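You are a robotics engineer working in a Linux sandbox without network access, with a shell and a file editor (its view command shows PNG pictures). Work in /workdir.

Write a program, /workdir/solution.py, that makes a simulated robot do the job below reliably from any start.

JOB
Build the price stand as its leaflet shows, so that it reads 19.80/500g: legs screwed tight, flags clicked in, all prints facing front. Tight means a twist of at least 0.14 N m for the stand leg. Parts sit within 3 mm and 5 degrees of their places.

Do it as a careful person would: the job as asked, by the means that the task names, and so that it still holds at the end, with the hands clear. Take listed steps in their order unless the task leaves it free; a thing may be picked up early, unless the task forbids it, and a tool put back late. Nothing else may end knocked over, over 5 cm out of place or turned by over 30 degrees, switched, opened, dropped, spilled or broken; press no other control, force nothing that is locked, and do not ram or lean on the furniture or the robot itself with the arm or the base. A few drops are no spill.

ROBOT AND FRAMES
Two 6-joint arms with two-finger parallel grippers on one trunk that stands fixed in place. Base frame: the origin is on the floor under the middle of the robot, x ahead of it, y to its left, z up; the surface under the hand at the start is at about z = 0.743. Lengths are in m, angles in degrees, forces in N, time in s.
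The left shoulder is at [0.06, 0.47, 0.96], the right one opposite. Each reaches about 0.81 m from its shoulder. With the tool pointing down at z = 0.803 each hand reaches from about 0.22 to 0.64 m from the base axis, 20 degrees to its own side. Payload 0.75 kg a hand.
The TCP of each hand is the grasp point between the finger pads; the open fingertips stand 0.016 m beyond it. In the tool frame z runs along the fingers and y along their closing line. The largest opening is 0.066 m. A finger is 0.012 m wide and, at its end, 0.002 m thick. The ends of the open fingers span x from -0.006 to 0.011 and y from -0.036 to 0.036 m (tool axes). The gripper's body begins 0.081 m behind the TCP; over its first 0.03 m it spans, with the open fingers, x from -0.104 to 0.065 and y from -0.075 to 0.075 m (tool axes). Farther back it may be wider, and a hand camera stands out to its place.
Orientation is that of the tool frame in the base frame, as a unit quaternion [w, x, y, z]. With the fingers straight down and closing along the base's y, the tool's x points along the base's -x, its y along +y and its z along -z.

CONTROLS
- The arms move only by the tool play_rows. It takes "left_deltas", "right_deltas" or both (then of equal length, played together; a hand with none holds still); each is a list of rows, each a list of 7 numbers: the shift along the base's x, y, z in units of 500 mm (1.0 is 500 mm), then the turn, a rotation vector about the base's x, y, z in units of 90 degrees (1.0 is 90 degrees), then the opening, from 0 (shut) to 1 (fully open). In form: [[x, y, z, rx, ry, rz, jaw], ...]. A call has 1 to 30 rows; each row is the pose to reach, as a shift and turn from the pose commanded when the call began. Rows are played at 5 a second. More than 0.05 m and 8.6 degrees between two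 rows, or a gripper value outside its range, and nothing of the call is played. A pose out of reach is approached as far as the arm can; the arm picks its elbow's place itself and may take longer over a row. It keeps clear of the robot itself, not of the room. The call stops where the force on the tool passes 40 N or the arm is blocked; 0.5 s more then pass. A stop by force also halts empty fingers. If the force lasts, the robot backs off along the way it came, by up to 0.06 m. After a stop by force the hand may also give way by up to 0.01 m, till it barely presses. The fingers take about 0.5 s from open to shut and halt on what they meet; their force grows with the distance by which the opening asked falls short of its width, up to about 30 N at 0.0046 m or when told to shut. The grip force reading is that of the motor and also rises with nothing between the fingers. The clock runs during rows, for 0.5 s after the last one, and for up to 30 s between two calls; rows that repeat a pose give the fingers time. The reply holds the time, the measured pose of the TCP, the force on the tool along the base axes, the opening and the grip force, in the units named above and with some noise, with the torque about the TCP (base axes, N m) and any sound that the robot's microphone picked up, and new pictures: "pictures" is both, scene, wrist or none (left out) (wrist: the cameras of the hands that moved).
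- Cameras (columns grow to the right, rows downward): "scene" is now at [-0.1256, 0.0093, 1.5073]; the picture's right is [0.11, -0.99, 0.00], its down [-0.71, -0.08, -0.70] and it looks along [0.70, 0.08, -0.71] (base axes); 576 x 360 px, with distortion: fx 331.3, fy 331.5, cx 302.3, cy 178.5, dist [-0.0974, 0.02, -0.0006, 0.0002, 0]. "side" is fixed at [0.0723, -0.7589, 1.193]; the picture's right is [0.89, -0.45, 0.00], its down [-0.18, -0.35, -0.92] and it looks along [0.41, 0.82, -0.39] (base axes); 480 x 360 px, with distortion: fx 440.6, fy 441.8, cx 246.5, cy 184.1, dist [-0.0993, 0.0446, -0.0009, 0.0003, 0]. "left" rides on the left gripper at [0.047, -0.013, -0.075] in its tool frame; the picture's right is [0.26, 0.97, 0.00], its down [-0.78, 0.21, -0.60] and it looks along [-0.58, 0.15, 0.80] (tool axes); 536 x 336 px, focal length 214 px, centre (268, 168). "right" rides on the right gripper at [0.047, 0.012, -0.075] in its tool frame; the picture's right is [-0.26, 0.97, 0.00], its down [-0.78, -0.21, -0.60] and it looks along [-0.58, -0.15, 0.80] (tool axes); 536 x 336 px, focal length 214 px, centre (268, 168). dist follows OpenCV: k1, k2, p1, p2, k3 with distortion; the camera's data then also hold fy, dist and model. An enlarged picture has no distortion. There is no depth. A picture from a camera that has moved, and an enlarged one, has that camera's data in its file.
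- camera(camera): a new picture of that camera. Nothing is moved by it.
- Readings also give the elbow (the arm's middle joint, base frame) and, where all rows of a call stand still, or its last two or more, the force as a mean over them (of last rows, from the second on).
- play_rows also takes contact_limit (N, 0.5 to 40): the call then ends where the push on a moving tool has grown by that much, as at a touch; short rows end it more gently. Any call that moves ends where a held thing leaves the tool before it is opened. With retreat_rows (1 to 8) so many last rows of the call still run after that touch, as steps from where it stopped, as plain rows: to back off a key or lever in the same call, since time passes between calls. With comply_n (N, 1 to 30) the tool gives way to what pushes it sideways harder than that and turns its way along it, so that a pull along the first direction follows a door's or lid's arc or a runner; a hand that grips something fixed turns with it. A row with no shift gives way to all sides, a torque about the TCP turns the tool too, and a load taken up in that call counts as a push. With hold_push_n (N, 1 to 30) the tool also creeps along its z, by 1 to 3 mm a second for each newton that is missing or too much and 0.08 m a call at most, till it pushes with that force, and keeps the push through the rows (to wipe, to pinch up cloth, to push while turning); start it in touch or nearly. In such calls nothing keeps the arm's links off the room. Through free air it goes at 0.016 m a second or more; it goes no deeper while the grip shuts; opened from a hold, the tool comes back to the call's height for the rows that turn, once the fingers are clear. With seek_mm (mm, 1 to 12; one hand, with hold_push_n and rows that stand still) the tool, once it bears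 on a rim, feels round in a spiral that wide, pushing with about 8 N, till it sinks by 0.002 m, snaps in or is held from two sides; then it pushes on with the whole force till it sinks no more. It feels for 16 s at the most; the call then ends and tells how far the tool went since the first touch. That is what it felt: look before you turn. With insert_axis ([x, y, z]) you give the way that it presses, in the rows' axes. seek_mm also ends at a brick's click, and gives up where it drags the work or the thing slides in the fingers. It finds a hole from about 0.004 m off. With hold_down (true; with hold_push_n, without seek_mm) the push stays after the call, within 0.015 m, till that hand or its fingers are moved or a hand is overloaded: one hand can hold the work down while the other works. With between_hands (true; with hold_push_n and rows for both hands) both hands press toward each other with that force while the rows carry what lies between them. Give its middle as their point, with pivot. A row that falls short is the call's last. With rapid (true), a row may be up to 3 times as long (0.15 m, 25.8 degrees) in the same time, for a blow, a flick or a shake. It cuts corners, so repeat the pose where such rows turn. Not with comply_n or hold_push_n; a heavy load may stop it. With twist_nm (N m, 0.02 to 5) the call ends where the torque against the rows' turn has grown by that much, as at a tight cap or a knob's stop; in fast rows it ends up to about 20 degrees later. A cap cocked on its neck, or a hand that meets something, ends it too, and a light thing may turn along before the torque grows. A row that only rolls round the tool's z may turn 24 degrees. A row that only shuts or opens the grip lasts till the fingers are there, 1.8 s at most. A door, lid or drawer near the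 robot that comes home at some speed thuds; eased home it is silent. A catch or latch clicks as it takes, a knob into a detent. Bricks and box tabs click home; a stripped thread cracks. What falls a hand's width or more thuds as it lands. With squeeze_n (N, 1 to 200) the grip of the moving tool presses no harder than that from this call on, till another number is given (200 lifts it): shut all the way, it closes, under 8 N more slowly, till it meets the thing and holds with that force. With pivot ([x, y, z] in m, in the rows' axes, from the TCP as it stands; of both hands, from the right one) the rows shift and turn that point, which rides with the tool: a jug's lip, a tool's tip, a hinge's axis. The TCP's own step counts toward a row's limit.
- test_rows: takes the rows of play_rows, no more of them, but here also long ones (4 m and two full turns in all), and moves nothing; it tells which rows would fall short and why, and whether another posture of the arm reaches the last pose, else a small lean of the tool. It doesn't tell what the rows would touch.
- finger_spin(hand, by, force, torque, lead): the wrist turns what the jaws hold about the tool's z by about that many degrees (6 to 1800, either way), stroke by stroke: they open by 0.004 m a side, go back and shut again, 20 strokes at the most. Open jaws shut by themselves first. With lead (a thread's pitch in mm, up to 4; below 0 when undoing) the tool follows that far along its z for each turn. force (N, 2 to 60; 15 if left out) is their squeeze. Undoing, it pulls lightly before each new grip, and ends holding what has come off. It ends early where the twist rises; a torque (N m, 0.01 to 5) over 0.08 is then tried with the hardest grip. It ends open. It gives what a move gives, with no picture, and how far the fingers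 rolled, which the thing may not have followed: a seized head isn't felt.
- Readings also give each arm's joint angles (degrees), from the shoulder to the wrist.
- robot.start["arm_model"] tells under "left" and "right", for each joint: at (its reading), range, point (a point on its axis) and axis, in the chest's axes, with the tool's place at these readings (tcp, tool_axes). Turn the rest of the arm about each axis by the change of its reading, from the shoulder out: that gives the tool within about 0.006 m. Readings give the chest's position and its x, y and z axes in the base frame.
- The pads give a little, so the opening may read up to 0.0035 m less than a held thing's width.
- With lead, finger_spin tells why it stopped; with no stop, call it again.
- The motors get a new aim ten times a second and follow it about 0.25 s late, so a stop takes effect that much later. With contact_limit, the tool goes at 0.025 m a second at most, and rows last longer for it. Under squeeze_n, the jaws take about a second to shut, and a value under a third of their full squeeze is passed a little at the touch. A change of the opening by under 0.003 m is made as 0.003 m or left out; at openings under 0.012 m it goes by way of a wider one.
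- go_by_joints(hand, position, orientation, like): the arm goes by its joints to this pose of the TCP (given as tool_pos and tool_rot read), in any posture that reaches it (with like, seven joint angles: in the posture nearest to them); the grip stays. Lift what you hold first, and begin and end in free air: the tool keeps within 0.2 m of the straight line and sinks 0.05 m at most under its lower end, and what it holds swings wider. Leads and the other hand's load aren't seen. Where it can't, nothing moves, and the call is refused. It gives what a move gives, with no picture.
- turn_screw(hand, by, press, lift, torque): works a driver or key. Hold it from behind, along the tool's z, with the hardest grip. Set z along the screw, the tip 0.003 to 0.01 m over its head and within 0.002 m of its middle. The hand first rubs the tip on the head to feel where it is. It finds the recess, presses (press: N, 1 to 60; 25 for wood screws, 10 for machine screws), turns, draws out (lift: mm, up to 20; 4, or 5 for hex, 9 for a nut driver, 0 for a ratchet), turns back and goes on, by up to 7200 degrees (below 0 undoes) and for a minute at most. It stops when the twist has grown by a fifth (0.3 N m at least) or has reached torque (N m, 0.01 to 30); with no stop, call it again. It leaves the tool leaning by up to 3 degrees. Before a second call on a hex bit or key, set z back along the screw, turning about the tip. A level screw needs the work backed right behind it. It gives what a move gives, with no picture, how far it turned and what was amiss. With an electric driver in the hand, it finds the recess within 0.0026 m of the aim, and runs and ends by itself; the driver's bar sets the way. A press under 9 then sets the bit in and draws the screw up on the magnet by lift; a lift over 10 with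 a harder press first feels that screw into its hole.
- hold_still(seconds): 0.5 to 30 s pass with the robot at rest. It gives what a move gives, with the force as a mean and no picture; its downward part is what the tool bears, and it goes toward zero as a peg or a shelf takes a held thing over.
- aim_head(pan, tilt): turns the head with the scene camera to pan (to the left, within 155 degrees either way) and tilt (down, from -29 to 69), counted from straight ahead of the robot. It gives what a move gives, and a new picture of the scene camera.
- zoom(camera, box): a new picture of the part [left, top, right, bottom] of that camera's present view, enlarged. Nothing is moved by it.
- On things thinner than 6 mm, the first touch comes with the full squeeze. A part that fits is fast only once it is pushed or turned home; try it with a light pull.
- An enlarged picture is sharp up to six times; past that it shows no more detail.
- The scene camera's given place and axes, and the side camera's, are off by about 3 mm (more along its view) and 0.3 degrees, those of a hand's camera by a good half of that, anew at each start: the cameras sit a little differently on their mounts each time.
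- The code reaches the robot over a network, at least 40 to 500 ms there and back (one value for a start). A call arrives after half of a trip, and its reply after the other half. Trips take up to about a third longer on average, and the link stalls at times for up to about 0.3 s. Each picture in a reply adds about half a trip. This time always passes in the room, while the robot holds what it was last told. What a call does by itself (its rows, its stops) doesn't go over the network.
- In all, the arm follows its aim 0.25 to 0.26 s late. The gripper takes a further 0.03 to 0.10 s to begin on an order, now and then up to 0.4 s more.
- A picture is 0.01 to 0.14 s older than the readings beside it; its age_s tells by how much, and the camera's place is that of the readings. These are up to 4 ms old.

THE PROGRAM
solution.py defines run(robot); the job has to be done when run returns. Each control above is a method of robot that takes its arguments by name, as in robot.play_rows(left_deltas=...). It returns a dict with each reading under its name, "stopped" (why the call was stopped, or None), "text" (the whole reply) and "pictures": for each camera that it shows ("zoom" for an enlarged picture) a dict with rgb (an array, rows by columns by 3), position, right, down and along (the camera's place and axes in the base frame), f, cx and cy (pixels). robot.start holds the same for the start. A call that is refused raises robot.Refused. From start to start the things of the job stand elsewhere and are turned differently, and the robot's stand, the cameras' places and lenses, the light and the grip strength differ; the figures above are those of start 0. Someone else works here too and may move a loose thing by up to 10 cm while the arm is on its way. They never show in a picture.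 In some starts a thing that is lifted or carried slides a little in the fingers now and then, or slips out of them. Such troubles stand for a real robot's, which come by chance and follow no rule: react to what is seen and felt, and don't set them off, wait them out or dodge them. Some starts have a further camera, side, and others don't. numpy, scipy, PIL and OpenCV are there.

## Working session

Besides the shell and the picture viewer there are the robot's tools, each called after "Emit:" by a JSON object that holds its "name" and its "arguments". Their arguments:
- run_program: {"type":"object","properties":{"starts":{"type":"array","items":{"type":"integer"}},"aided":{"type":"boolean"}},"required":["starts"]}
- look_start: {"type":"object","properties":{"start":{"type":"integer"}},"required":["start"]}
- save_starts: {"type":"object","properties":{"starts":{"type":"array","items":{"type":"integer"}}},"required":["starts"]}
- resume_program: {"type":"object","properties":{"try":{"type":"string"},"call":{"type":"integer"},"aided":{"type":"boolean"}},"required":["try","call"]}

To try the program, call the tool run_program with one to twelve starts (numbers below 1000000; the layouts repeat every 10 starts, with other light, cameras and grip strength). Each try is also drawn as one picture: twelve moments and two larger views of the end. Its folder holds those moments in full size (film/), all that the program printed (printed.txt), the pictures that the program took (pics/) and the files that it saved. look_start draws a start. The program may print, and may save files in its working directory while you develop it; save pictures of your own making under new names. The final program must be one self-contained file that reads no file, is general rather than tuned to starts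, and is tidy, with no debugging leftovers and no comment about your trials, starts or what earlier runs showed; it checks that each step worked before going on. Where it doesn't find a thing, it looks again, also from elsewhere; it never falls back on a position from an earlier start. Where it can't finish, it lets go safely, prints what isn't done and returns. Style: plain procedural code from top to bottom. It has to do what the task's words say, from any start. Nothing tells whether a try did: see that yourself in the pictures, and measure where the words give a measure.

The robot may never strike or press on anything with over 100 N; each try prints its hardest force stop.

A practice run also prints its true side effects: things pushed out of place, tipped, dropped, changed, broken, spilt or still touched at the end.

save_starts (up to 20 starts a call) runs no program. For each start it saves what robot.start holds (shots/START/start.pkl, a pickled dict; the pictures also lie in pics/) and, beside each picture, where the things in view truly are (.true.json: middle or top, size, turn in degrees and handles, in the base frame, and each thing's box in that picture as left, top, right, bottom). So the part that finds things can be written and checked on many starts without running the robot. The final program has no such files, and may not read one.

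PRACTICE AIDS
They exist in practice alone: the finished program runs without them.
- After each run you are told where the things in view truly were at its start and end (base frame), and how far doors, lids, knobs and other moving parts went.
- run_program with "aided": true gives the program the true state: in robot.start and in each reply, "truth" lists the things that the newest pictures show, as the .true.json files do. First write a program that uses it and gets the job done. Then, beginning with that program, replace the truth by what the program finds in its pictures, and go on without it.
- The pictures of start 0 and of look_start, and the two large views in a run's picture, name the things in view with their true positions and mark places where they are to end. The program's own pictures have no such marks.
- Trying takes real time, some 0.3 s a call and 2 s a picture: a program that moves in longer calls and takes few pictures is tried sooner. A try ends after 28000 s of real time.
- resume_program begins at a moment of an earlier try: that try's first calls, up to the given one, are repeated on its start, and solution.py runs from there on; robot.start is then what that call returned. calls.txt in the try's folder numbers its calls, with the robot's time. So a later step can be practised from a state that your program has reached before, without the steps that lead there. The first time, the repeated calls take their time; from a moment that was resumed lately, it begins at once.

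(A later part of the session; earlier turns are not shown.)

```bash
cd /workdir && cat src/p3.py src/p4.py
```

```text
# ---------------------------------------------------------------------------- room and reach

def gaps(middles, radii, boxes):
    """For each set of balls, its least distance from the boxes, up to 30 mm."""
    points = middles.reshape(-1, 3)
    radius = np.tile(radii, len(middles))
    low, high = (points.T - radius - 30).copy(), (points.T + radius + 30).copy()
    least = np.full(len(points), 30.0)
    outer = low.min(1), high.max(1)
    for T, half in boxes:
        centre, reach = -T[:3, 3] @ T[:3, :3], half @ np.abs(T[:3, :3])
        a, b = centre - reach, centre + reach
        if (a < outer[1]).all() and (b > outer[0]).all():
            k = np.flatnonzero((low[2] < b[2]) & (low[1] < b[1]) & (high[1] > a[1])
                               & (low[0] < b[0]) & (high[0] > a[0]))
            beyond = np.maximum(np.abs(apply(T, points[k])) - half, 0)
            least[k] = np.minimum(least[k], np.sqrt((beyond ** 2).sum(1)) - radius[k])
    return least.reshape(len(middles), -1).min(1)


def obstacles(without=()):
    return (solids(without) + placed_boxes(np.eye(4), SURROUNDINGS)
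            + placed_boxes(where("base"), DECK))


def part_balls(shape):
    """Balls that cover a shape, for carrying it."""
    balls = []
    for box in shape["boxes"]:
        low, high = box[::2], box[1::2]
        r = max((high - low).min() / 2, (high - low).max() / 30)
        grid = [np.linspace(a + r, b - r, int((b - a) / (1.6 * r)) + 1) if b - a > 2.1 * r
                else [(a + b) / 2] for a, b in zip(low, high)]
        balls += [(x, y, z, 1.2 * r) for x in grid[0] for y in grid[1] for z in grid[2]]
    return np.array(balls)


def tool_balls(hand, opening, load=None):
    """The balls of a hand with a margin round its body, and those of what it carries."""
    balls = hand_balls(hand, opening)
    balls[:, 3] += np.clip((-balls[:, 2] - 20) / 20, 0, 3)
    if load:
        carried = part_balls(shape_of(load))
        carried[:, :3] = apply(nodes[load]["T"], carried[:, :3])
        balls = np.vstack([balls, carried])
    return balls


def clearance(hand, q, balls, boxes, other_arm=True):
    middles, radii = arm_balls(true_links(hand, q), balls)
    least = gaps(middles, radii, boxes)
    if other_arm:
        others, sizes = robot_balls([OTHER[hand]])
        big, near = radii > 5, sizes > 5
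        near &= (np.abs(others - middles.mean((0, 1))) < np.ptp(middles, axis=(0, 1)) + 150).all(1)
        for other, size in zip(others[near], sizes[near]):
            apart = np.linalg.norm(middles[:, big] - other, axis=2) - radii[big] - size - 10
            least = np.minimum(least, apart.min(1))
    return least


def joints_at(hand, T):
    """The joint readings at which the hand truly has this pose."""
    return joints_for(hand, inv(where("base")) @ T) - joint_error(hand)


def tool_at(hand, q):
    return true_links(hand, q)[6]


def stretch(hand, a, b, balls, boxes):
    """Postures along a straight way in joint space, with their travel and clearance."""
    span = np.linalg.norm(balls[:, :2], axis=1).max()
    count = int(np.abs(b - a) @ (600, 600, 450, 220, 260, span) / 7) + 2
    q = np.linspace(a, b, count)
    tips = apply(links(hand, q)[6], [(0, 0, 30), (-100, 0, -110), (0, 70, -85), (0, -70, -85)])
    travel = np.r_[0, np.cumsum(np.linalg.norm(np.diff(tips, axis=0), axis=2).max(1))]
    return q, travel, clearance(hand, q, balls, boxes)


def postures_near(hand, q, count, spread):
    """Random postures that hold the hand higher and nearer to its shoulder."""
    T = tool_at(hand, q)
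    inward = unit((apply(where("base"), shoulder(hand)) - T[:3, 3]) * (1, 1, 0))
    shifts = rng.uniform(15, 230 / (1 + 2 * spread), (count, 1)) * (
        EZ + inward * rng.uniform(0, 1, (count, 1)) ** 2
        + rng.normal(0, 0.25 + spread, (count, 3)) * (1, 1, 0.3))
    leans = rng.normal(0, 8 * DEG * spread, (count, 3))
    postures = joints_at(hand, twist(np.c_[shifts, leans], T[:3, 3]) @ T)
    return postures[joint_room(postures) > -3 * DEG]


def route(hand, goal, balls, boxes):
    """A free way to a posture as a list of stretches, or None. Ways branch out from both ends
    till they can be joined; the room that they must keep grows with the distance from the ends."""
    def free(a, b, first, last):
        q, travel, room = stretch(hand, a, b, balls, boxes)
        need = np.minimum(first + 0.1 * travel, last + 0.1 * (travel[-1] - travel))
        return (q, room, travel[-1]) if (room >= np.minimum(need, margin)).all() else None

    ends = np.array([arms[hand]["q"], goal])
    trees = [[dict(q=q, need=room - 1.5, ways=[], length=0)]
             for q, room in zip(ends, clearance(hand, ends, balls, boxes))]
    for count, spread, margin in ((0, 0, 14), (12, 0, 14), (40, 0, 14), (60, 1, 12), (60, 1, 9),
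                                  (60, 0.5, 6)):
        for tree in trees:
            highest = sorted(tree, key=lambda node: -tool_at(hand, node["q"])[2, 3])
            stems = tree[:1] + highest[:3] * bool(spread)
            for stem in stems:
                for q in postures_near(hand, stem["q"], count // len(stems), spread):
                    way = free(stem["q"], q, stem["need"], 30)
                    if way:
                        tree.append(dict(q=q, need=stem["need"] + 0.1 * way[2],
                                         ways=stem["ways"] + [way], length=stem["length"] + way[2]))
        pairs = sorted(((a, b) for a in trees[0] for b in trees[1]),
                       key=lambda pair: pair[0]["length"] + pair[1]["length"])
        for a, b in pairs[::1 + len(pairs) // 60]:
            across = free(a["q"], b["q"], a["need"], b["need"])
            if across:
                back = [(q[::-1], room[::-1]) for q, room, _ in b["ways"][::-1]]
                return [way[:2] for way in a["ways"] + [across]] + back
    return None


# ---------------------------------------------------------------------------- moving
# The servos are soft and have friction, so each command leads its posture by the expected
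# sag and drag, and a move ends with the command where the joints do not creep.

SAG = np.array([0, -0.162, -0.15, -0.7, -0.05, -1.8]) * DEG
DRAG = np.array([0.15, 0.2, 0.25, 0.12, 0.1, 0.1]) * DEG
LOAD_DRAG = np.array([0, 0.085, 0.03, 0, 0, 0]) * DEG
STIFFNESS = np.array([43, 265, 227, 10, 37, 10.4])


def command_for(hand, q, direction=0.0, force=np.zeros(3)):
    """The commanded tool pose that holds a posture, drags it along or pushes with a force."""
    arm, frames = arms[hand], links(hand, q)
    torque = weight_torques(hand, frames)
    push = joint_torques(hand, frames, [(5, frames[6][:3, 3], force @ where("base")[:3, :3])])
    drag = DRAG + LOAD_DRAG * np.abs(torque) + arm["drag"]
    return links(hand, q + SAG * torque + arm["bias"] + direction * drag + push / STIFFNESS)[6]


def take_command(hand):
    """Gives a hand a known command where it stands; after a stop the command is not known."""
    robot, arm = state["robot"], arms[hand]
    arm["command"] = T = command_for(hand, arm["q"])
    orientation = np.roll(Rotation.from_matrix(T[:3, :3]).as_quat(), 1)
    try:
        note(robot.go_by_joints(hand=hand, position=(T[:3, 3] / 1000).tolist(),
                                orientation=orientation.tolist(),
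                                like=list(state["reply"][hand + "_joint angles"])))
    except robot.Refused:
        pass


def send(commands, **options):
    """Plays each hand's commanded poses as rows. Returns why the robot stopped, or None."""
    for hand in commands:
        if arms[hand]["command"] is None:
            take_command(hand)
    hands, queue = list(commands), list(np.stack(list(commands.values()), 1))
    while queue:
        rows, first = [], np.array([arms[hand]["command"] for hand in hands])
        last = first
        while queue and len(rows) < 30 and angle(inv(first) @ last).max() < 150 * DEG:
            d = np.array([between(A, B, A[:3, 3]) for A, B in zip(last, queue[0])])
            part = (np.linalg.norm(d.reshape(-1, 2, 3), axis=2) / (48, 8.3 * DEG)).max()
            last = queue.pop(0) if part <= 1 else twist(d / np.ceil(part), last[:, :3, 3]) @ last
            rows.append([np.r_[between(A, B, A[:3, 3]) / np.repeat([500, 90 * DEG], 3),
                               arms[hand]["jaw"] / FULL_OPENING].tolist()
                         for hand, A, B in zip(hands, first, last)])
        deltas = {hand + "_deltas": list(own) for hand, own in zip(hands, zip(*rows))}
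        reply = note(state["robot"].play_rows(**deltas, pictures="none", **options))
        for hand, T in zip(hands, last):
            arms[hand]["command"] = T
        if reply["stopped"] or "out of reach" in reply["text"]:
            for hand in HANDS:
                arms[hand]["command"] = None
            state["knocks"] += "force on the tool" in reply["text"] or "blocked" in reply["text"]
            return reply["stopped"] or "out of reach"
    return None


def follow(hand, postures, learn=True):
    """Goes through postures, one a row, and comes to rest in the last."""
    arm = arms[hand]
    steps = np.diff(np.vstack([arm["q"], postures]), axis=0)
    directions = np.clip(steps / (0.05 * DEG), -1, 1)
    commands = [command_for(hand, q, d) for q, d in zip(postures, directions)]
    stopped = send({hand: commands + [commands[-1]] * 2 + [command_for(hand, postures[-1])]})
    if learn and not stopped:
        miss = np.clip(postures[-1] - arm["q"], -0.6 * DEG, 0.6 * DEG)
        miss *= np.abs(steps[-3:].sum(0)) > 0.6 * DEG
        arm["bias"] += 0.3 * miss
        arm["drag"] += 0.15 * miss * directions[-1]
    return stopped


def travel(hand, T):
    """Moves a hand to a pose by a free way, slowly where room is scarce."""
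    arm, goal = arms[hand], joints_at(hand, T)
    if joint_room(goal) < -3 * DEG:
        return False
    balls = tool_balls(hand, arm["opening"] if arm["held"] else arm["jaw"], arm["held"])
    boxes = obstacles([arm["held"]])
    ways = route(hand, goal, balls, boxes)
    if ways is None and clearance(hand, arm["q"][None], balls, boxes)[0] < 2:
        slide(hand, up(LIFT) @ where(hand))
        ways = route(hand, goal, balls, boxes)
    if ways is None:
        return False
    postures = []
    for q, room in ways:
        T = links(hand, q)[6]
        shift = np.linalg.norm(np.diff(T[:, :3, 3], axis=0), axis=1)
        pace = np.clip(room[1:] * 1.5 - 3, 8, 42)
        rows = np.r_[0, np.cumsum(np.maximum(shift / pace, angle(inv(T[:-1]) @ T[1:]) / (7 * DEG)))]
        part = np.interp(np.linspace(0, rows[-1], int(rows[-1]) + 2)[1:], rows, np.linspace(0, 1, len(q)))
        postures += list(q[0] + part[:, None] * (q[-1] - q[0]))
    return follow(hand, np.array(postures)) is None


def straight(hand, T, pace=6.0):
    """The postures along a straight line from the hand's true pose to another; None if too far."""
    here = where(hand)
    d = between(here, T, here[:3, 3])
    count = int(max(np.linalg.norm(d[:3]) / pace, np.linalg.norm(d[3:]) / (pace * 0.8 * DEG))) + 1
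    way = twist(np.linspace(0, d, count + 1)[1:], here[:3, 3]) @ here
    postures = joints_at(hand, way @ inv(nodes[hand]["T"]))
    return postures if (joint_room(postures) > -4 * DEG).all() else None


def slide(hand, T, pace=6.0, learn=True):
    postures = straight(hand, T, pace)
    return postures is not None and follow(hand, postures, learn) is None


def set_jaw(hand, opening, **options):
    arms[hand]["jaw"] = float(np.clip(opening, 0, FULL_OPENING))
    return send({hand: [command_for(hand, arms[hand]["q"])] * 3}, **options)


def park(hand):
    """Takes a hand to its own side, out of the other's way and of the head's view."""
    spot = where("base") @ pose((270, 430 * SIDE[hand], 1090)) @ turn(EY, 180 * DEG)
    there = np.linalg.norm(where(hand)[:3, 3] - spot[:3, 3]) < 20
    return there or travel(hand, spot)


def make_room(hand):
    if not arms[OTHER[hand]]["held"]:
        park(OTHER[hand])


# ---------------------------------------------------------------------------- choosing grasps

LIFT, BACK_OFF, FINGER_GAP = 35.0, 45.0, 4.5
SKEWS = {"leg": (), "rail": (10, 18), "card": (3, 5, 7, 10)}
EASY_SKEW = {"rail": 10, "card": 4}
HOLDER_DEPTH = {"card": 17.0, "star": PIN_LENGTH, "round": PIN_LENGTH}


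def grasp_table(kind):
    """All grasps of a kind of part, as tool poses in its frame with their width and cost."""
    if kind.startswith("tile"):
        width = float(kind[4:])
        grips = [(EX, 10, (0, 0, 18), 2, 0), (EX, 10, (0, 0, 0), 4, 2),
                 (EY, width, (0, 0, 17), 3, 0.3), (EY, width, (0, 0, 17), 0, 0.8),
                 (EY, width, (0, 0, 0), 3, 0.6), (EY, width, (0, 0, 0), 0, 1.1),
                 (EY, width, (0, 0, -17), 3, 3), (EY, width, (0, 0, -17), 0, 3.5),
                 (EZ, 56, (0, 0, 0), 3, 1.5), (EZ, 56, (0, 0, 0), 0, 2)]
    elif kind == "leg":
        grips = [(EY, 18, (0, 0, 35), 5, 0)]
    elif kind == "rail":
        grips = [(EX, 38, (0, y, 24), 3, abs(y) / 6) for y in (0, -15, 15, -30, 30)]
    elif kind == "card":
        spots = [(0, 111)] + [(s * y, z) for s in (-1, 1)
                              for y, z in ((25, 111), (50, 111), (80, 111), (80, 80))]
        grips = [(EX, 5, (0, y, z), 2, abs(y) / 30) for y, z in spots]
    else:
        grips = [(EX, 5, (0, 0, 118), 5, 0)]
    poses, widths, costs = [], [], []
    for axis, width, point, depth, cost in grips:
        for z in rot(np.outer(np.arange(0, 360, 10) * DEG, axis)) @ np.roll(axis, 1):
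            for y in (axis, -axis):
                R = np.c_[np.cross(y, z), y, z]
                poses.append(pose(point + depth * z - R @ FINGERTIP, R))
                widths.append(width)
                costs.append(cost)
    poses = np.array(poses)
    own = placed_boxes(np.eye(4), SHAPES[kind]["boxes"])
    keep = gaps(apply(poses, PALM_BALLS[:, :3]), PALM_BALLS[:, 3], own) > 4
    return dict(kind=kind, T=poses[keep], width=np.array(widths)[keep], cost=np.array(costs)[keep])


GRASPS = {kind: grasp_table(kind) for kind in SHAPES if kind not in ("board", "foot")}


def alike(kind, T):
    """The poses that make no difference to a part's job: a leg may be turned about its axis."""
    if kind != "leg":
        return T[None]
    level = np.arctan2(-T[2, 0], T[2, 1]) + np.pi / 2 if abs(T[2, 2]) < 0.7 else 0
    return T @ turn(EZ, level + np.arange(0, 360, 15 if abs(T[2, 2]) > 0.7 else 180) * DEG)


def stance_costs(hand, T, widths, boxes):
    """What it costs to come to these tool poses open and to rise from them; inf if it cannot."""
    cost = np.full(len(T), np.inf)
    k = np.flatnonzero(T[:, 2, 2] < 0.2)
    if len(k) == 0:
        return cost
    q = joints_at(hand, np.stack([T[k], T[k] @ up(-BACK_OFF / 3), T[k] @ up(-BACK_OFF),
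                                  up(LIFT) @ T[k]]))
    room = joint_room(q).min(0)
    smooth = np.nan_to_num(np.ptp(q, axis=0).max(1), nan=9) < 40 * DEG
    k, q, room = k[(room > 0) & smooth], q[:, (room > 0) & smooth], room[(room > 0) & smooth]
    for width in np.unique(widths[k]):
        balls = tool_balls(hand, min(width + 2 * FINGER_GAP, FULL_OPENING))
        i = np.flatnonzero(widths[k] == width)
        gap = np.full(len(i), 30.0)
        for stage in q:
            if len(i):
                gap = np.minimum(gap, clearance(hand, stage[i], balls, boxes, False))
                i, gap = i[gap > 0.3], gap[gap > 0.3]
        tilt = np.arccos(np.clip(-T[k[i], 2, 2], -1, 1))
        cost[k[i]] = (3 * np.maximum(1 - gap / 7, 0) ** 2 + (tilt / (70 * DEG)) ** 2
                      + 1.5 * np.maximum(1 - room[i] / (20 * DEG), 0) ** 2)
    return cost


def grasp_costs(table, T, boxes, wanted=None, skews=()):
    """Cost and tool pose of each hand's grasps of a part at pose T. A skewed grasp meets the
    part at an angle, and the part swings square as it is lifted."""
    kind, skews = table["kind"], np.r_[0, skews, np.negative(skews)]
    strain = (skews / EASY_SKEW.get(kind, 7)) ** 2
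    leans = twist(np.outer(skews * DEG, np.r_[0, 0, 0, EX]), FINGERTIP - 4 * EZ)
    cost = np.full((2, len(table["T"])), np.inf)
    tools, squares = np.zeros((2,) + cost.shape + (4, 4))
    for h, hand in enumerate(HANDS):
        k = np.arange(cost.shape[1]) if wanted is None else np.flatnonzero(wanted[h])
        if len(k):
            square = alike(kind, T)[None] @ table["T"][k, None]
            options = (square[:, :, None] @ leans).reshape(len(k), -1, 4, 4)
            widths = np.repeat(table["width"][k], options.shape[1])
            costs = stance_costs(hand, options.reshape(-1, 4, 4), widths, boxes)
            costs = (costs.reshape(len(k), -1, len(skews)) + strain).reshape(len(k), -1)
            best, each = costs.argmin(1), np.arange(len(k))
            cost[h, k] = costs[each, best] + table["cost"][k] / 2
            tools[h, k], squares[h, k] = options[each, best], square[each, best // len(skews)]
    return cost, tools, squares


def resting_poses(kind):
    """The ways a part can be set down on the origin."""
    if kind.startswith("tile"):
        ways = [(up(28), 30), (up(5) @ turn(EY, 90 * DEG), 45), (up(5) @ turn(EY, -90 * DEG), 45)]
    elif kind == "leg":
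        ways = [(np.eye(4), 360), (pose((-30, 0, 13.9)) @ turn(EY, 96.6 * DEG), 45)]
    elif kind == "rail":
        ways = [(np.eye(4), 15)]
    else:
        ways = []
    return [turn(EZ, a * DEG) @ T for T, step in ways for a in range(0, 360, step)]


def set_down_places(name, boxes):
    """Poses in a holder or on the free part of the board, where a part can wait."""
    kind = parts[name]["kind"]
    if kind in HOLDER_DEPTH:
        others = solids(["board", name])
        return [T for parent, T in seats(kind) if parent == "board" and (
            T[0, 0] > 0.99 or kind != "card") and overlap(kind, T, others) < 0]
    raised = [(T, half) for T, half in boxes if inv(T)[2, 3] + half @ np.abs(T[:3, 2]) > 1]
    grid = np.array([(x, y, 6.0) for x in range(-135, 121, 15) for y in range(-170, 171, 10)])
    free = np.minimum(gaps(grid[:, None], np.array([25.0]), raised) + 25, 48)
    spots, (count, spacing) = [], (200, 14) if kind == "rail" else (12, 65)
    for k in np.argsort(-free + 0.03 * grid[:, 0]):
        if free[k] > 24 and all(np.linalg.norm(grid[k] - spot) > spacing for spot in spots):
            spots.append(grid[k])
    poses = np.array([pose(spot * (1, 1, 0)) @ T for spot in spots[:count] for T in resting_poses(kind)])
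    if len(poses) == 0:
        return []
    balls = part_balls(SHAPES[kind])
    middles = apply(poses, balls[:, :3])
    return list(poses[(gaps(middles, balls[:, 3], raised) > 6)
                      & (middles[:, :, 0].min(1) > -153)])


def first_grasps(name, boxes):
    """The grasps that a part can be taken by now, or the one that it is held by."""
    table = GRASPS[parts[name]["kind"]]
    if held(name):
        hand, grip = parent_of(name), inv(nodes[name]["T"])
        table = dict(table, T=np.vstack([[grip], table["T"]]), cost=np.r_[3, table["cost"]],
                     width=np.r_[parts[name]["width"], table["width"]])
        costs = np.full((2, len(table["T"])), np.inf)
        costs[HANDS.index(hand), 0] = 0
        return table, costs, *np.tile(where(hand), (2,) + costs.shape + (1, 1))
    free = np.outer([not arms[hand]["held"] for hand in HANDS], np.ones(len(table["T"])))
    return table, *grasp_costs(table, where(name), boxes, free, SKEWS.get(table["kind"], (10,)))


def plan(name, goal, without=(), keep_free=None):
    """The first step of the cheapest way to bring a part to its goal, with at most three
    set-downs; None if there is no way. With boxes to keep free, the step is a set-down."""
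    boxes = obstacles([name, *without])
    table, taking, tools, squares = first_grasps(name, boxes)
    for hand, tool in parts[name]["failed grasps"]:
        h = HANDS.index(hand)
        taking[h] += 4 * (angle(inv(tool) @ tools[h]) < 25 * DEG) * (not held(name))
    if not np.isfinite(taking.min()):
        return None

    def penalty(T):
        return 6 * sum(np.abs(apply(T, EX * 20) - apply(old, EX * 20)).max() < 12
                       for old in parts[name]["failed places"]) * held(name)

    boxes += keep_free or []
    giving = 2 * grasp_costs(table, goal, boxes)[0]
    total = taking + giving + (np.inf if keep_free else penalty(goal))
    target = [goal] * taking.size
    if total.min() > 9 + 6 * held(name):
        places = set_down_places(name, boxes)
        wanted = np.isfinite(taking) | np.isfinite(giving)
        costs = [grasp_costs(table, T, boxes, wanted)[0] for T in places]
        onward = np.array([5 + (cost + giving).min() for cost in costs])
        if places and min(total.min(), (np.min(costs + taking, (1, 2)) + onward).min()) > 20:
            costs = [grasp_costs(table, T, boxes)[0] for T in places]
            for _ in range(2):
                via = np.min(costs + onward[:, None, None], 0)
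                onward = np.minimum(onward, 5 + np.min(costs + via, (1, 2)))
        for T, cost, rest in zip(places, costs, onward):
            own = taking + cost + penalty(T) + (min(rest, 40) if keep_free or held(name) else rest)
            target = [T if better else old for better, old in zip((own < total).ravel(), target)]
            total = np.minimum(own, total)
    if not np.isfinite(total.min()):
        return None
    h, k = np.unravel_index(total.argmin(), total.shape)
    return dict(hand=HANDS[h], tool=tools[h, k], square=squares[h, k], width=table["width"][k],
                cost=total.min(), target=target[total.argmin()], final=target[total.argmin()] is goal)
```

```bash
cd /workdir && cat src/p6.py
```

```text
# ---------------------------------------------------------------------------- looking round

SEARCH_ORDER = (["card"], ["star"], ["round"], ["rail"], ["foot"], ["tile44", "tile30", "tile16"], ["leg"])
VANTAGES = (((0, 170, 0), ((-0.1, 0.1, 1), (-0.4, 0.3, 1))),
            ((0, -170, 0), ((-0.1, -0.1, 1), (-0.4, -0.3, 1))),
            ((190, 0, 0), ((0.1, 0.3, 1), (0, 0.6, 1), (0, 0, 1), (-0.2, 0.9, 1))),
            ((190, 0, 0), ((0.1, -0.3, 1), (0, -0.6, 1), (-0.2, -0.9, 1))),
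            ((0, 0, 0), ((0.3, 0.5, 1), (0.3, -0.5, 1), (0, 0.7, 1), (0, -0.7, 1))),
            ((-120, 0, 0), ((0.3, 0, 1), (0, 0, 1))),
            ((100, 290, 0), ((0, 0, 1), (-0.3, 0, 1))), ((100, -290, 0), ((0, 0, 1), (-0.3, 0, 1))))


def round_about(point, radius):
    return point + radius * np.vstack([np.eye(3), -np.eye(3)])


def look(camera, points, most=6.0, last=None):
    return track_all(snap(camera, box_round(camera, points, most)), last)


def inspect(name, hand):
    """Looks at a part with the head and a hand. False if they show that it is not there."""
    points = round_about(middle(name), shape_of(name)["radius"] + 12)
    looks = [look(camera, points, 4, name) for camera in ("scene", hand + " camera")]
    return max((supports[name] for supports in looks if name in supports), default=1) > 0.55


def aim_head(point):
    """Turns the head to a point that is given in the robot's base frame."""
    way = point - 1000 * np.array(state["lens"]["scene"]["position"])
    reply = note(state["robot"].aim_head(pan=float(np.arctan2(way[1], way[0]) / DEG),
                                         tilt=float(np.arctan2(-way[2], np.hypot(*way[:2])) / DEG)))
    note_fixed_camera("scene", reply["pictures"]["scene"])


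def find_board(near):
    """Looks for the board round a point of the base frame and ties the robot's base to it."""
    before = where("base")
    add_node("base", "board", np.eye(4))
    aim_head(near)
    view = snap("scene", (0, 0) + state["lens"]["scene"]["rgb"].shape[1::-1])
    edges = SHAPES["board"]["edges"]
    edges = edges[(edges[:, 8] > 0.9) & (edges[:, 2] < 13)][::30]

    def score(d, cov):
        T = pose(d[:, :3], rot(d[:, 3:]))
        on, along = (project(view, apply(T, edges[:, :3] + k * edges[:, 3:6]))[0] for k in (0, 1))
        return edge_agreement(view, on, unit(along - on), 2.0 if cov is None else 1.0).mean(1)

    grid = np.meshgrid(np.arange(-135, 180, 9), np.arange(-270, 270, 9), 0, 0, 0, np.arange(-15, 16, 2.5))
    grid = np.reshape(grid, (6, -1)).T * LOOSE + np.r_[near, 0, 0, 0]
    scores = np.concatenate([score(d, None) for d in np.array_split(grid, 20)])
    cov = np.diag((LOOSE * (6, 6, 6, 0, 0, 1.2)) ** 2)
    tries = np.array([search(score, grid[k], cov, 4, 100) for k in np.argsort(-scores)[:12]])
    d = tries[score(tries, cov).argmax()]
    add_node("base", "board", inv(pose(d[:3], rot(d[3:]))))
    loosen("base", LOOSE * (8, 8, 4, 0.05, 0.05, 1), np.eye(4))
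    view["balls"] = robot_balls()
    fit = track(view, "board")
    if not fit or fit["support"] < 0.6:
        nodes["base"]["T"] = before
        return False
    for x in (-90, 90):
        for y in (-140, 140):
            track(snap("scene", box_round("scene", round_about(np.array([x, y, 0]), 130))), "board")
    return True


def look_from(point, directions, distance=290):
    """Takes a free hand's camera to where it sees a point clear of its fingers."""
    options, boxes = [], obstacles()
    for hand in (hand for hand in HANDS if not arms[hand]["held"]):
        for k, direction in enumerate(unit(np.array(directions, float))):
            across = unit(np.cross(direction, (0.3, 1, 0.1)))
            eye = pose(point + distance * direction, np.c_[across, np.cross(across, direction), -direction])
            eyes = eye @ turn(EZ, np.arange(0, 360, 15) * DEG) @ turn(EX, -14 * DEG)
            tools = eyes @ inv(nodes[hand + " camera"]["T"])
            q = joints_at(hand, tools)
            fine = joint_room(q) > 3 * DEG
            if fine.any():
                room = clearance(hand, q[fine], tool_balls(hand, 10), boxes, False)
                cost = k + np.abs(q[fine] - arms[hand]["q"]).sum(1) / 8 - SIDE[hand] * point[1] / 200
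                options += [(c, hand, T) for c, T, r in zip(cost, tools[fine], room) if r > 25]
    for _, hand, T in sorted(options, key=lambda option: option[0])[:4]:
        make_room(hand)
        arms[hand]["jaw"] = 0.0
        if travel(hand, T):
            return hand + " camera"
    return None


def all_in_place():
    """Looks over the board and its loose parts with the head, and marks those that have gone."""
    view = snap("scene", box_round("scene", WORK_AREA))
    fit = track(view, "board")
    if fit and fit["count"] > 100 and fit["support"] < 0.5:
        state["search"] = True
        return False
    for name in [name for name in parts if known(name) and parent_of(name) == "board"]:
        still = np.diag((0.3 * RESTING) ** 2)
        fit = fit_edges([view], shape_of(name), where(name), middle(name), still, screens(name))
        if fit and fit["support"] < 0.7:
            if look("scene", corners(name), 5, name).get(name, 1) < 0.5:
                lose(name)
    return not state["search"]


def lose(name):
    """Notes that a part is not where it was thought to be, and has to be looked for."""
    if held(name):
        arms[parent_of(name)]["held"] = None
        drop_part(name)
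    else:
        parts[name]["lost"] = True
    state["search"] = True


def survey(least=0):
    """Looks for all missing parts: with the head, and then with the hands from other places."""
    for hand in HANDS:
        park(hand)
    fit = track(snap("scene", box_round("scene", WORK_AREA)), "board")
    if not fit or fit["support"] < 0.6:
        find_board(inv(where("base"))[:3, 3])
    all_in_place()
    views = [("scene", WORK_AREA.mean(0), WORK_AREA)] * any(map(missing, COUNTS))
    for k in range(len(VANTAGES) + 1):
        for camera, point, region in views:
            view = snap(camera, box_round(camera, region))
            track_all(view)
            for kinds in SEARCH_ORDER:
                find_in(view, kinds, point)
        if k == len(VANTAGES) or (k >= least and not any(map(missing, COUNTS))):
            break
        point = np.array(VANTAGES[k][0], float)
        camera = look_from(point, VANTAGES[k][1])
        views = [(camera, point, round_about(point, 170))] * bool(camera)
    state["search"] = False


# ---------------------------------------------------------------------------- taking and putting

def holds(name):
    """Tells whether a part is still between the fingers, and gives it up for lost if not."""
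    opening = arms[parent_of(name)]["opening"]
    if opening < max(parts[name]["width"] - 6, 1.5):
        lose(name)
    return name in parts


def grip(name, step):
    """Brings a hand's fingers round a part and shuts them on it."""
    hand, arm, start = step["hand"], arms[step["hand"]], where(name)
    grasp, square = inv(start) @ step["tool"], inv(start) @ step["square"]
    parts[name]["failed grasps"].append((hand, step["tool"]))
    make_room(hand)
    arm["jaw"] = min(step["width"] + 2 * FINGER_GAP, FULL_OPENING)
    if not travel(hand, step["tool"] @ up(-BACK_OFF)) or not all_in_place():
        return False
    for back in (16, 0, None):
        if not inspect(name, hand):
            lose(name)
        way = joints_at(hand, where(name) @ grasp @ up(-np.array([0.0, 8, 16, 30])))
        if (not known(name) or joint_room(way).min() < -3 * DEG or not step["still right"]()
                or clearance(hand, way, tool_balls(hand, arm["jaw"]), obstacles([name]), False).min() < -1.5):
            break
        if back is None:
            set_jaw(hand, 0)
            if -4.5 < arm["opening"] - step["width"] < 6 and arm["opening"] > 1.5:
                put_part(name, parts[name]["kind"], where(hand) @ inv(square), LOOSE * (1.5, 0.6, 1.5, 2, 4, 2),
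                         hand, where(hand) @ pose(FINGERTIP))
                parts[name]["width"] = step["width"]
                arm["held"] = name
                return True
            set_jaw(hand, step["width"] + 2 * FINGER_GAP + 4)
            lose(name)
        elif not slide(hand, where(name) @ grasp @ up(-back)):
            break
    slide(hand, step["tool"] @ up(-BACK_OFF), 8)
    return False


def take(name, step):
    """Grips a part and lifts it; a part that does not come is let go again."""
    hand, parent = step["hand"], parent_of(name)
    if not grip(name, step):
        return False
    start = where(hand)
    slide(hand, up(LIFT) @ start)
    if not holds(name):
        return False
    if where(hand)[2, 3] < start[2, 3] + LIFT / 2:
        slide(hand, start, learn=False)
        let_go(name, parent)
        return False
    parts[name]["failed grasps"] = []
    inspect(name, hand)
    return True


def best_alike(name, goal):
    """Of the poses that are as good as the goal, the one that suits the holding hand best."""
    hand, options = parent_of(name), alike(parts[name]["kind"], goal)
    widths = np.full(len(options), parts[name]["width"])
    costs = stance_costs(hand, options @ inv(nodes[name]["T"]), widths, obstacles([name]))
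    return options[costs.argmin()]


def put(name, parent, place, depth):
    """Lowers the held part into its place, which lies so deep under a rim, and lets it go."""
    hand, shape = parent_of(name), shape_of(name)
    parts[name]["failed places"].append(where(parent) @ place)
    place = inv(where(parent)) @ best_alike(name, where(parent) @ place)
    end = shape["corners"][::2]

    def tool(height):
        return where(parent) @ up(height) @ place @ inv(nodes[name]["T"])

    def offset():
        return (apply(inv(where(parent)) @ where(name), end) - apply(place, end)).mean(0)

    def watch():
        if not holds(name):
            return False
        loosen(name, LOOSE * (0.2, 0, 0.2, 0, 0.4, 0), where(hand) @ pose(FINGERTIP))
        spot = apply(where(parent) @ up(depth) @ place, end)
        points = np.vstack([round_about(spot.mean(0), 35), spot, corners(name)])
        for camera in ("scene", hand + " camera"):
            look(camera, points, 5, name)
        return True

    make_room(hand)
    arrived = travel(hand, tool(depth + 20))
    if not holds(name) or not arrived or not all_in_place() or not watch():
        return False
    for attempt in range(6):
        for _ in range(3):
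            if not slide(hand, tool(depth + 3)) or not watch():
                return False
            if np.hypot(*offset()[:2]) < (0.9 if depth else 3):
                break
        slide(hand, tool(max(depth - 7, -3)), 2.5, learn=False)
        if depth == 0 or not holds(name) or offset()[2] < depth - 3.5:
            break
        turns = np.arange(18) * np.pi / 4
        radii = np.r_[np.linspace(0.5, 2 + attempt / 3, 16), 1, 0]
        ring = pose(np.c_[radii * np.cos(turns), radii * np.sin(turns), 0 * radii]) @ tool(depth - 5)
        postures = joints_at(hand, ring @ inv(nodes[hand]["T"]))
        if joint_room(postures).min() > -4 * DEG:
            follow(hand, postures, False)
        if parent != "board":
            loosen("foot", RESTING * 0.5)
        if not holds(name) or offset()[2] < depth - 3:
            break
    else:
        slide(hand, tool(depth + 20))
        return False
    if name in parts and depth > 4:
        slide(hand, tool(-4), 3, learn=False)
    if name not in parts or not watch():
        slide(hand, where(hand) @ up(-BACK_OFF), 8)
        return False
    if offset()[2] > max(depth - 4, 4):
        slide(hand, tool(depth + 20))
        return False
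    parts[name]["failed places"] = []
    let_go(name, parent)
    return True


def let_go(name, parent):
    hand, arm = parent_of(name), arms[parent_of(name)]
    send({hand: [command_for(hand, arm["q"])]})
    hang(name, parent)
    loosen(name, LOOSE * (0.7, 0.7, 1.5, 1.5, 1.5, 1.5))
    arm["held"] = None
    set_jaw(hand, parts[name]["width"] + 2 * FINGER_GAP)
    slide(hand, where(hand) @ up(-BACK_OFF), 8)
    if not inspect(name, hand):
        lose(name)


# ---------------------------------------------------------------------------- screwing

def stroke_options(name):
    """The longest clockwise stroke about a leg: its hand and tool poses in the leg's frame."""
    boxes, best = obstacles([name]), (0, None, None)
    yaws = turn(EZ, -np.arange(0, 720, 7.5) * DEG)
    axis = pose(apply(where("foot"), nodes[name]["T"][:3, 3] * (1, 1, 0) + (FOOT_TOP + 1) * EZ))
    for hand in HANDS:
        balls = tool_balls(hand, SCREW_OPENING)
        for tilt in (0, -7, 7, -14, 14, -22, 22, -30, 30):
            tools = yaws @ up(38) @ turn(EY, (180 + tilt) * DEG) @ pose(-FINGERTIP + 5 * EZ)
            q = joints_at(hand, axis @ tools)
            fine = joint_room(q) > 2 * DEG
            if fine.any():
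                fine[fine] = clearance(hand, q[fine], balls, boxes, False) > 4
            first = 0
            for k in range(1, len(q)):
                if not (fine[k] and fine[k - 1] and np.abs(q[k] - q[k - 1]).max() < 15 * DEG):
                    first = k
                worth = min(k - first, 32) / (1 + abs(tilt) / 12)
                if worth > best[0] and k - first > 5:
                    best = (worth, hand, tools[first:k + 1])
    return best[1:]


def stroke(hand, postures, push, **options):
    steps = np.diff(np.vstack([arms[hand]["q"], postures]), axis=0)
    commands = [command_for(hand, q, np.clip(d / (0.05 * DEG), -1, 1), -push * EZ)
                for q, d in zip(postures, steps)]
    return send({hand: commands + commands[-1:]}, **options)


def twist_on(hand):
    """The clockwise twist that a hand keeps up, in N m."""
    replies = [note(state["robot"].hold_still(seconds=0.5)) for _ in range(2)]
    moment = np.mean([reply[hand + "_moment"] for reply in replies], 0)
    return -moment @ links(hand, arms[hand]["q"])[6][:3, 2]


SCREW_OPENING, SCREW_PUSH, TIGHT_TWIST = 30.0, 3.0, 0.22


def screw(name, stud):
    """Turns a leg down its stud till it sits on the foot and bears well over the twist asked for."""
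    hand, tools = stroke_options(name)
    if hand is None:
        return False
    arm = arms[hand]

    def axis():
        return pose(apply(where("foot"), (0, stud, FOOT_TOP + 1)))

    make_room(hand)
    arm["jaw"] = SCREW_OPENING
    if not travel(hand, axis() @ tools[0] @ up(-BACK_OFF)) or not all_in_place():
        return False
    tight, turned = False, 0
    while not tight and turned < 2600:
        if not inspect(name, hand):
            lose(name)
        postures = joints_at(hand, axis() @ tools @ inv(nodes[hand]["T"]))
        if not known(name) or joint_room(postures).min() < -3 * DEG or not slide(hand, axis() @ tools[0]):
            break
        set_jaw(hand, 0)
        if not 13 < arm["opening"] < 21:
            set_jaw(hand, SCREW_OPENING)
            lose(name)
            break
        twist = 0
        if stroke(hand, postures[1:], SCREW_PUSH, twist_nm=0.12):
            for _ in range(4):
                further = axis() @ turn(EZ, -5 * DEG) @ inv(axis()) @ where(hand)
                q = joints_at(hand, further @ inv(nodes[hand]["T"]))
                if twist < TIGHT_TWIST + 0.05 and joint_room(q) > -4 * DEG:
                    stroke(hand, q[None], SCREW_PUSH)
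                    twist = max(twist, twist_on(hand))
        k = np.abs(postures[:, 5] - arm["q"][5]).argmin()
        turned += 7.5 * max(k, 20)
        print(name, "stroke", k, len(postures), arm["opening"], nodes[name]["T"][2, 3], twist)
        set_jaw(hand, SCREW_OPENING)
        loosen(name, LOOSE * (0.1, 0.1, 1.2, 0.3, 0.3, 0))
        loosen("foot", RESTING * 1.5)
        if twist > TIGHT_TWIST:
            inspect(name, hand)
            tight = nodes[name]["T"][2, 3] < FOOT_TOP + 1.8
        if not tight:
            follow(hand, postures[k::-1])
    slide(hand, where(hand) @ up(-BACK_OFF), 8)
    return tight


# ---------------------------------------------------------------------------- clicking the flags in

def click_flags():
    """Pushes both flags down at once, since a push on one end alone would tip the rail."""
    flags = dict(zip(HANDS, ("star", "round") if where("rail")[1, 1] > 0 else ("round", "star")))
    for hand, name in flags.items():
        T = where("rail") @ pose(nodes[name]["T"][:3, 3])
        costs, tools, squares = (each[HANDS.index(hand)] for each in grasp_costs(GRASPS[name], T, obstacles([name])))
        k = costs.argmin()
        step = {"hand": hand, "tool": tools[k], "square": squares[k], "width": 5.0, "still right": lambda: True}
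        if not np.isfinite(costs[k]) or not grip(name, step):
            break
        slide(hand, where("rail") @ pose(PLACES[name][1][:3, 3] + 1.5 * EZ) @ inv(T) @ squares[k], 3, learn=False)
    else:
        postures = {hand: arms[hand]["q"] for hand in HANDS}
        for force in range(6, 63, 4):
            if state["snaps"] < 2:
                send({hand: [command_for(hand, q, 0, -force * EZ)] * 2 for hand, q in postures.items()})
                print("push", force, state["snaps"], [(inv(where("rail")) @ where(n))[2, 3] for n in flags.values()])
        send({hand: [command_for(hand, arms[hand]["q"])] * 2 for hand in HANDS})
    for hand in HANDS:
        if arms[hand]["held"]:
            let_go(arms[hand]["held"], "rail")
    return state["snaps"] >= 2 or all(known(n) and nodes[n]["T"][2, 3] < RAIL_TOP + 0.9 for n in flags.values())
```

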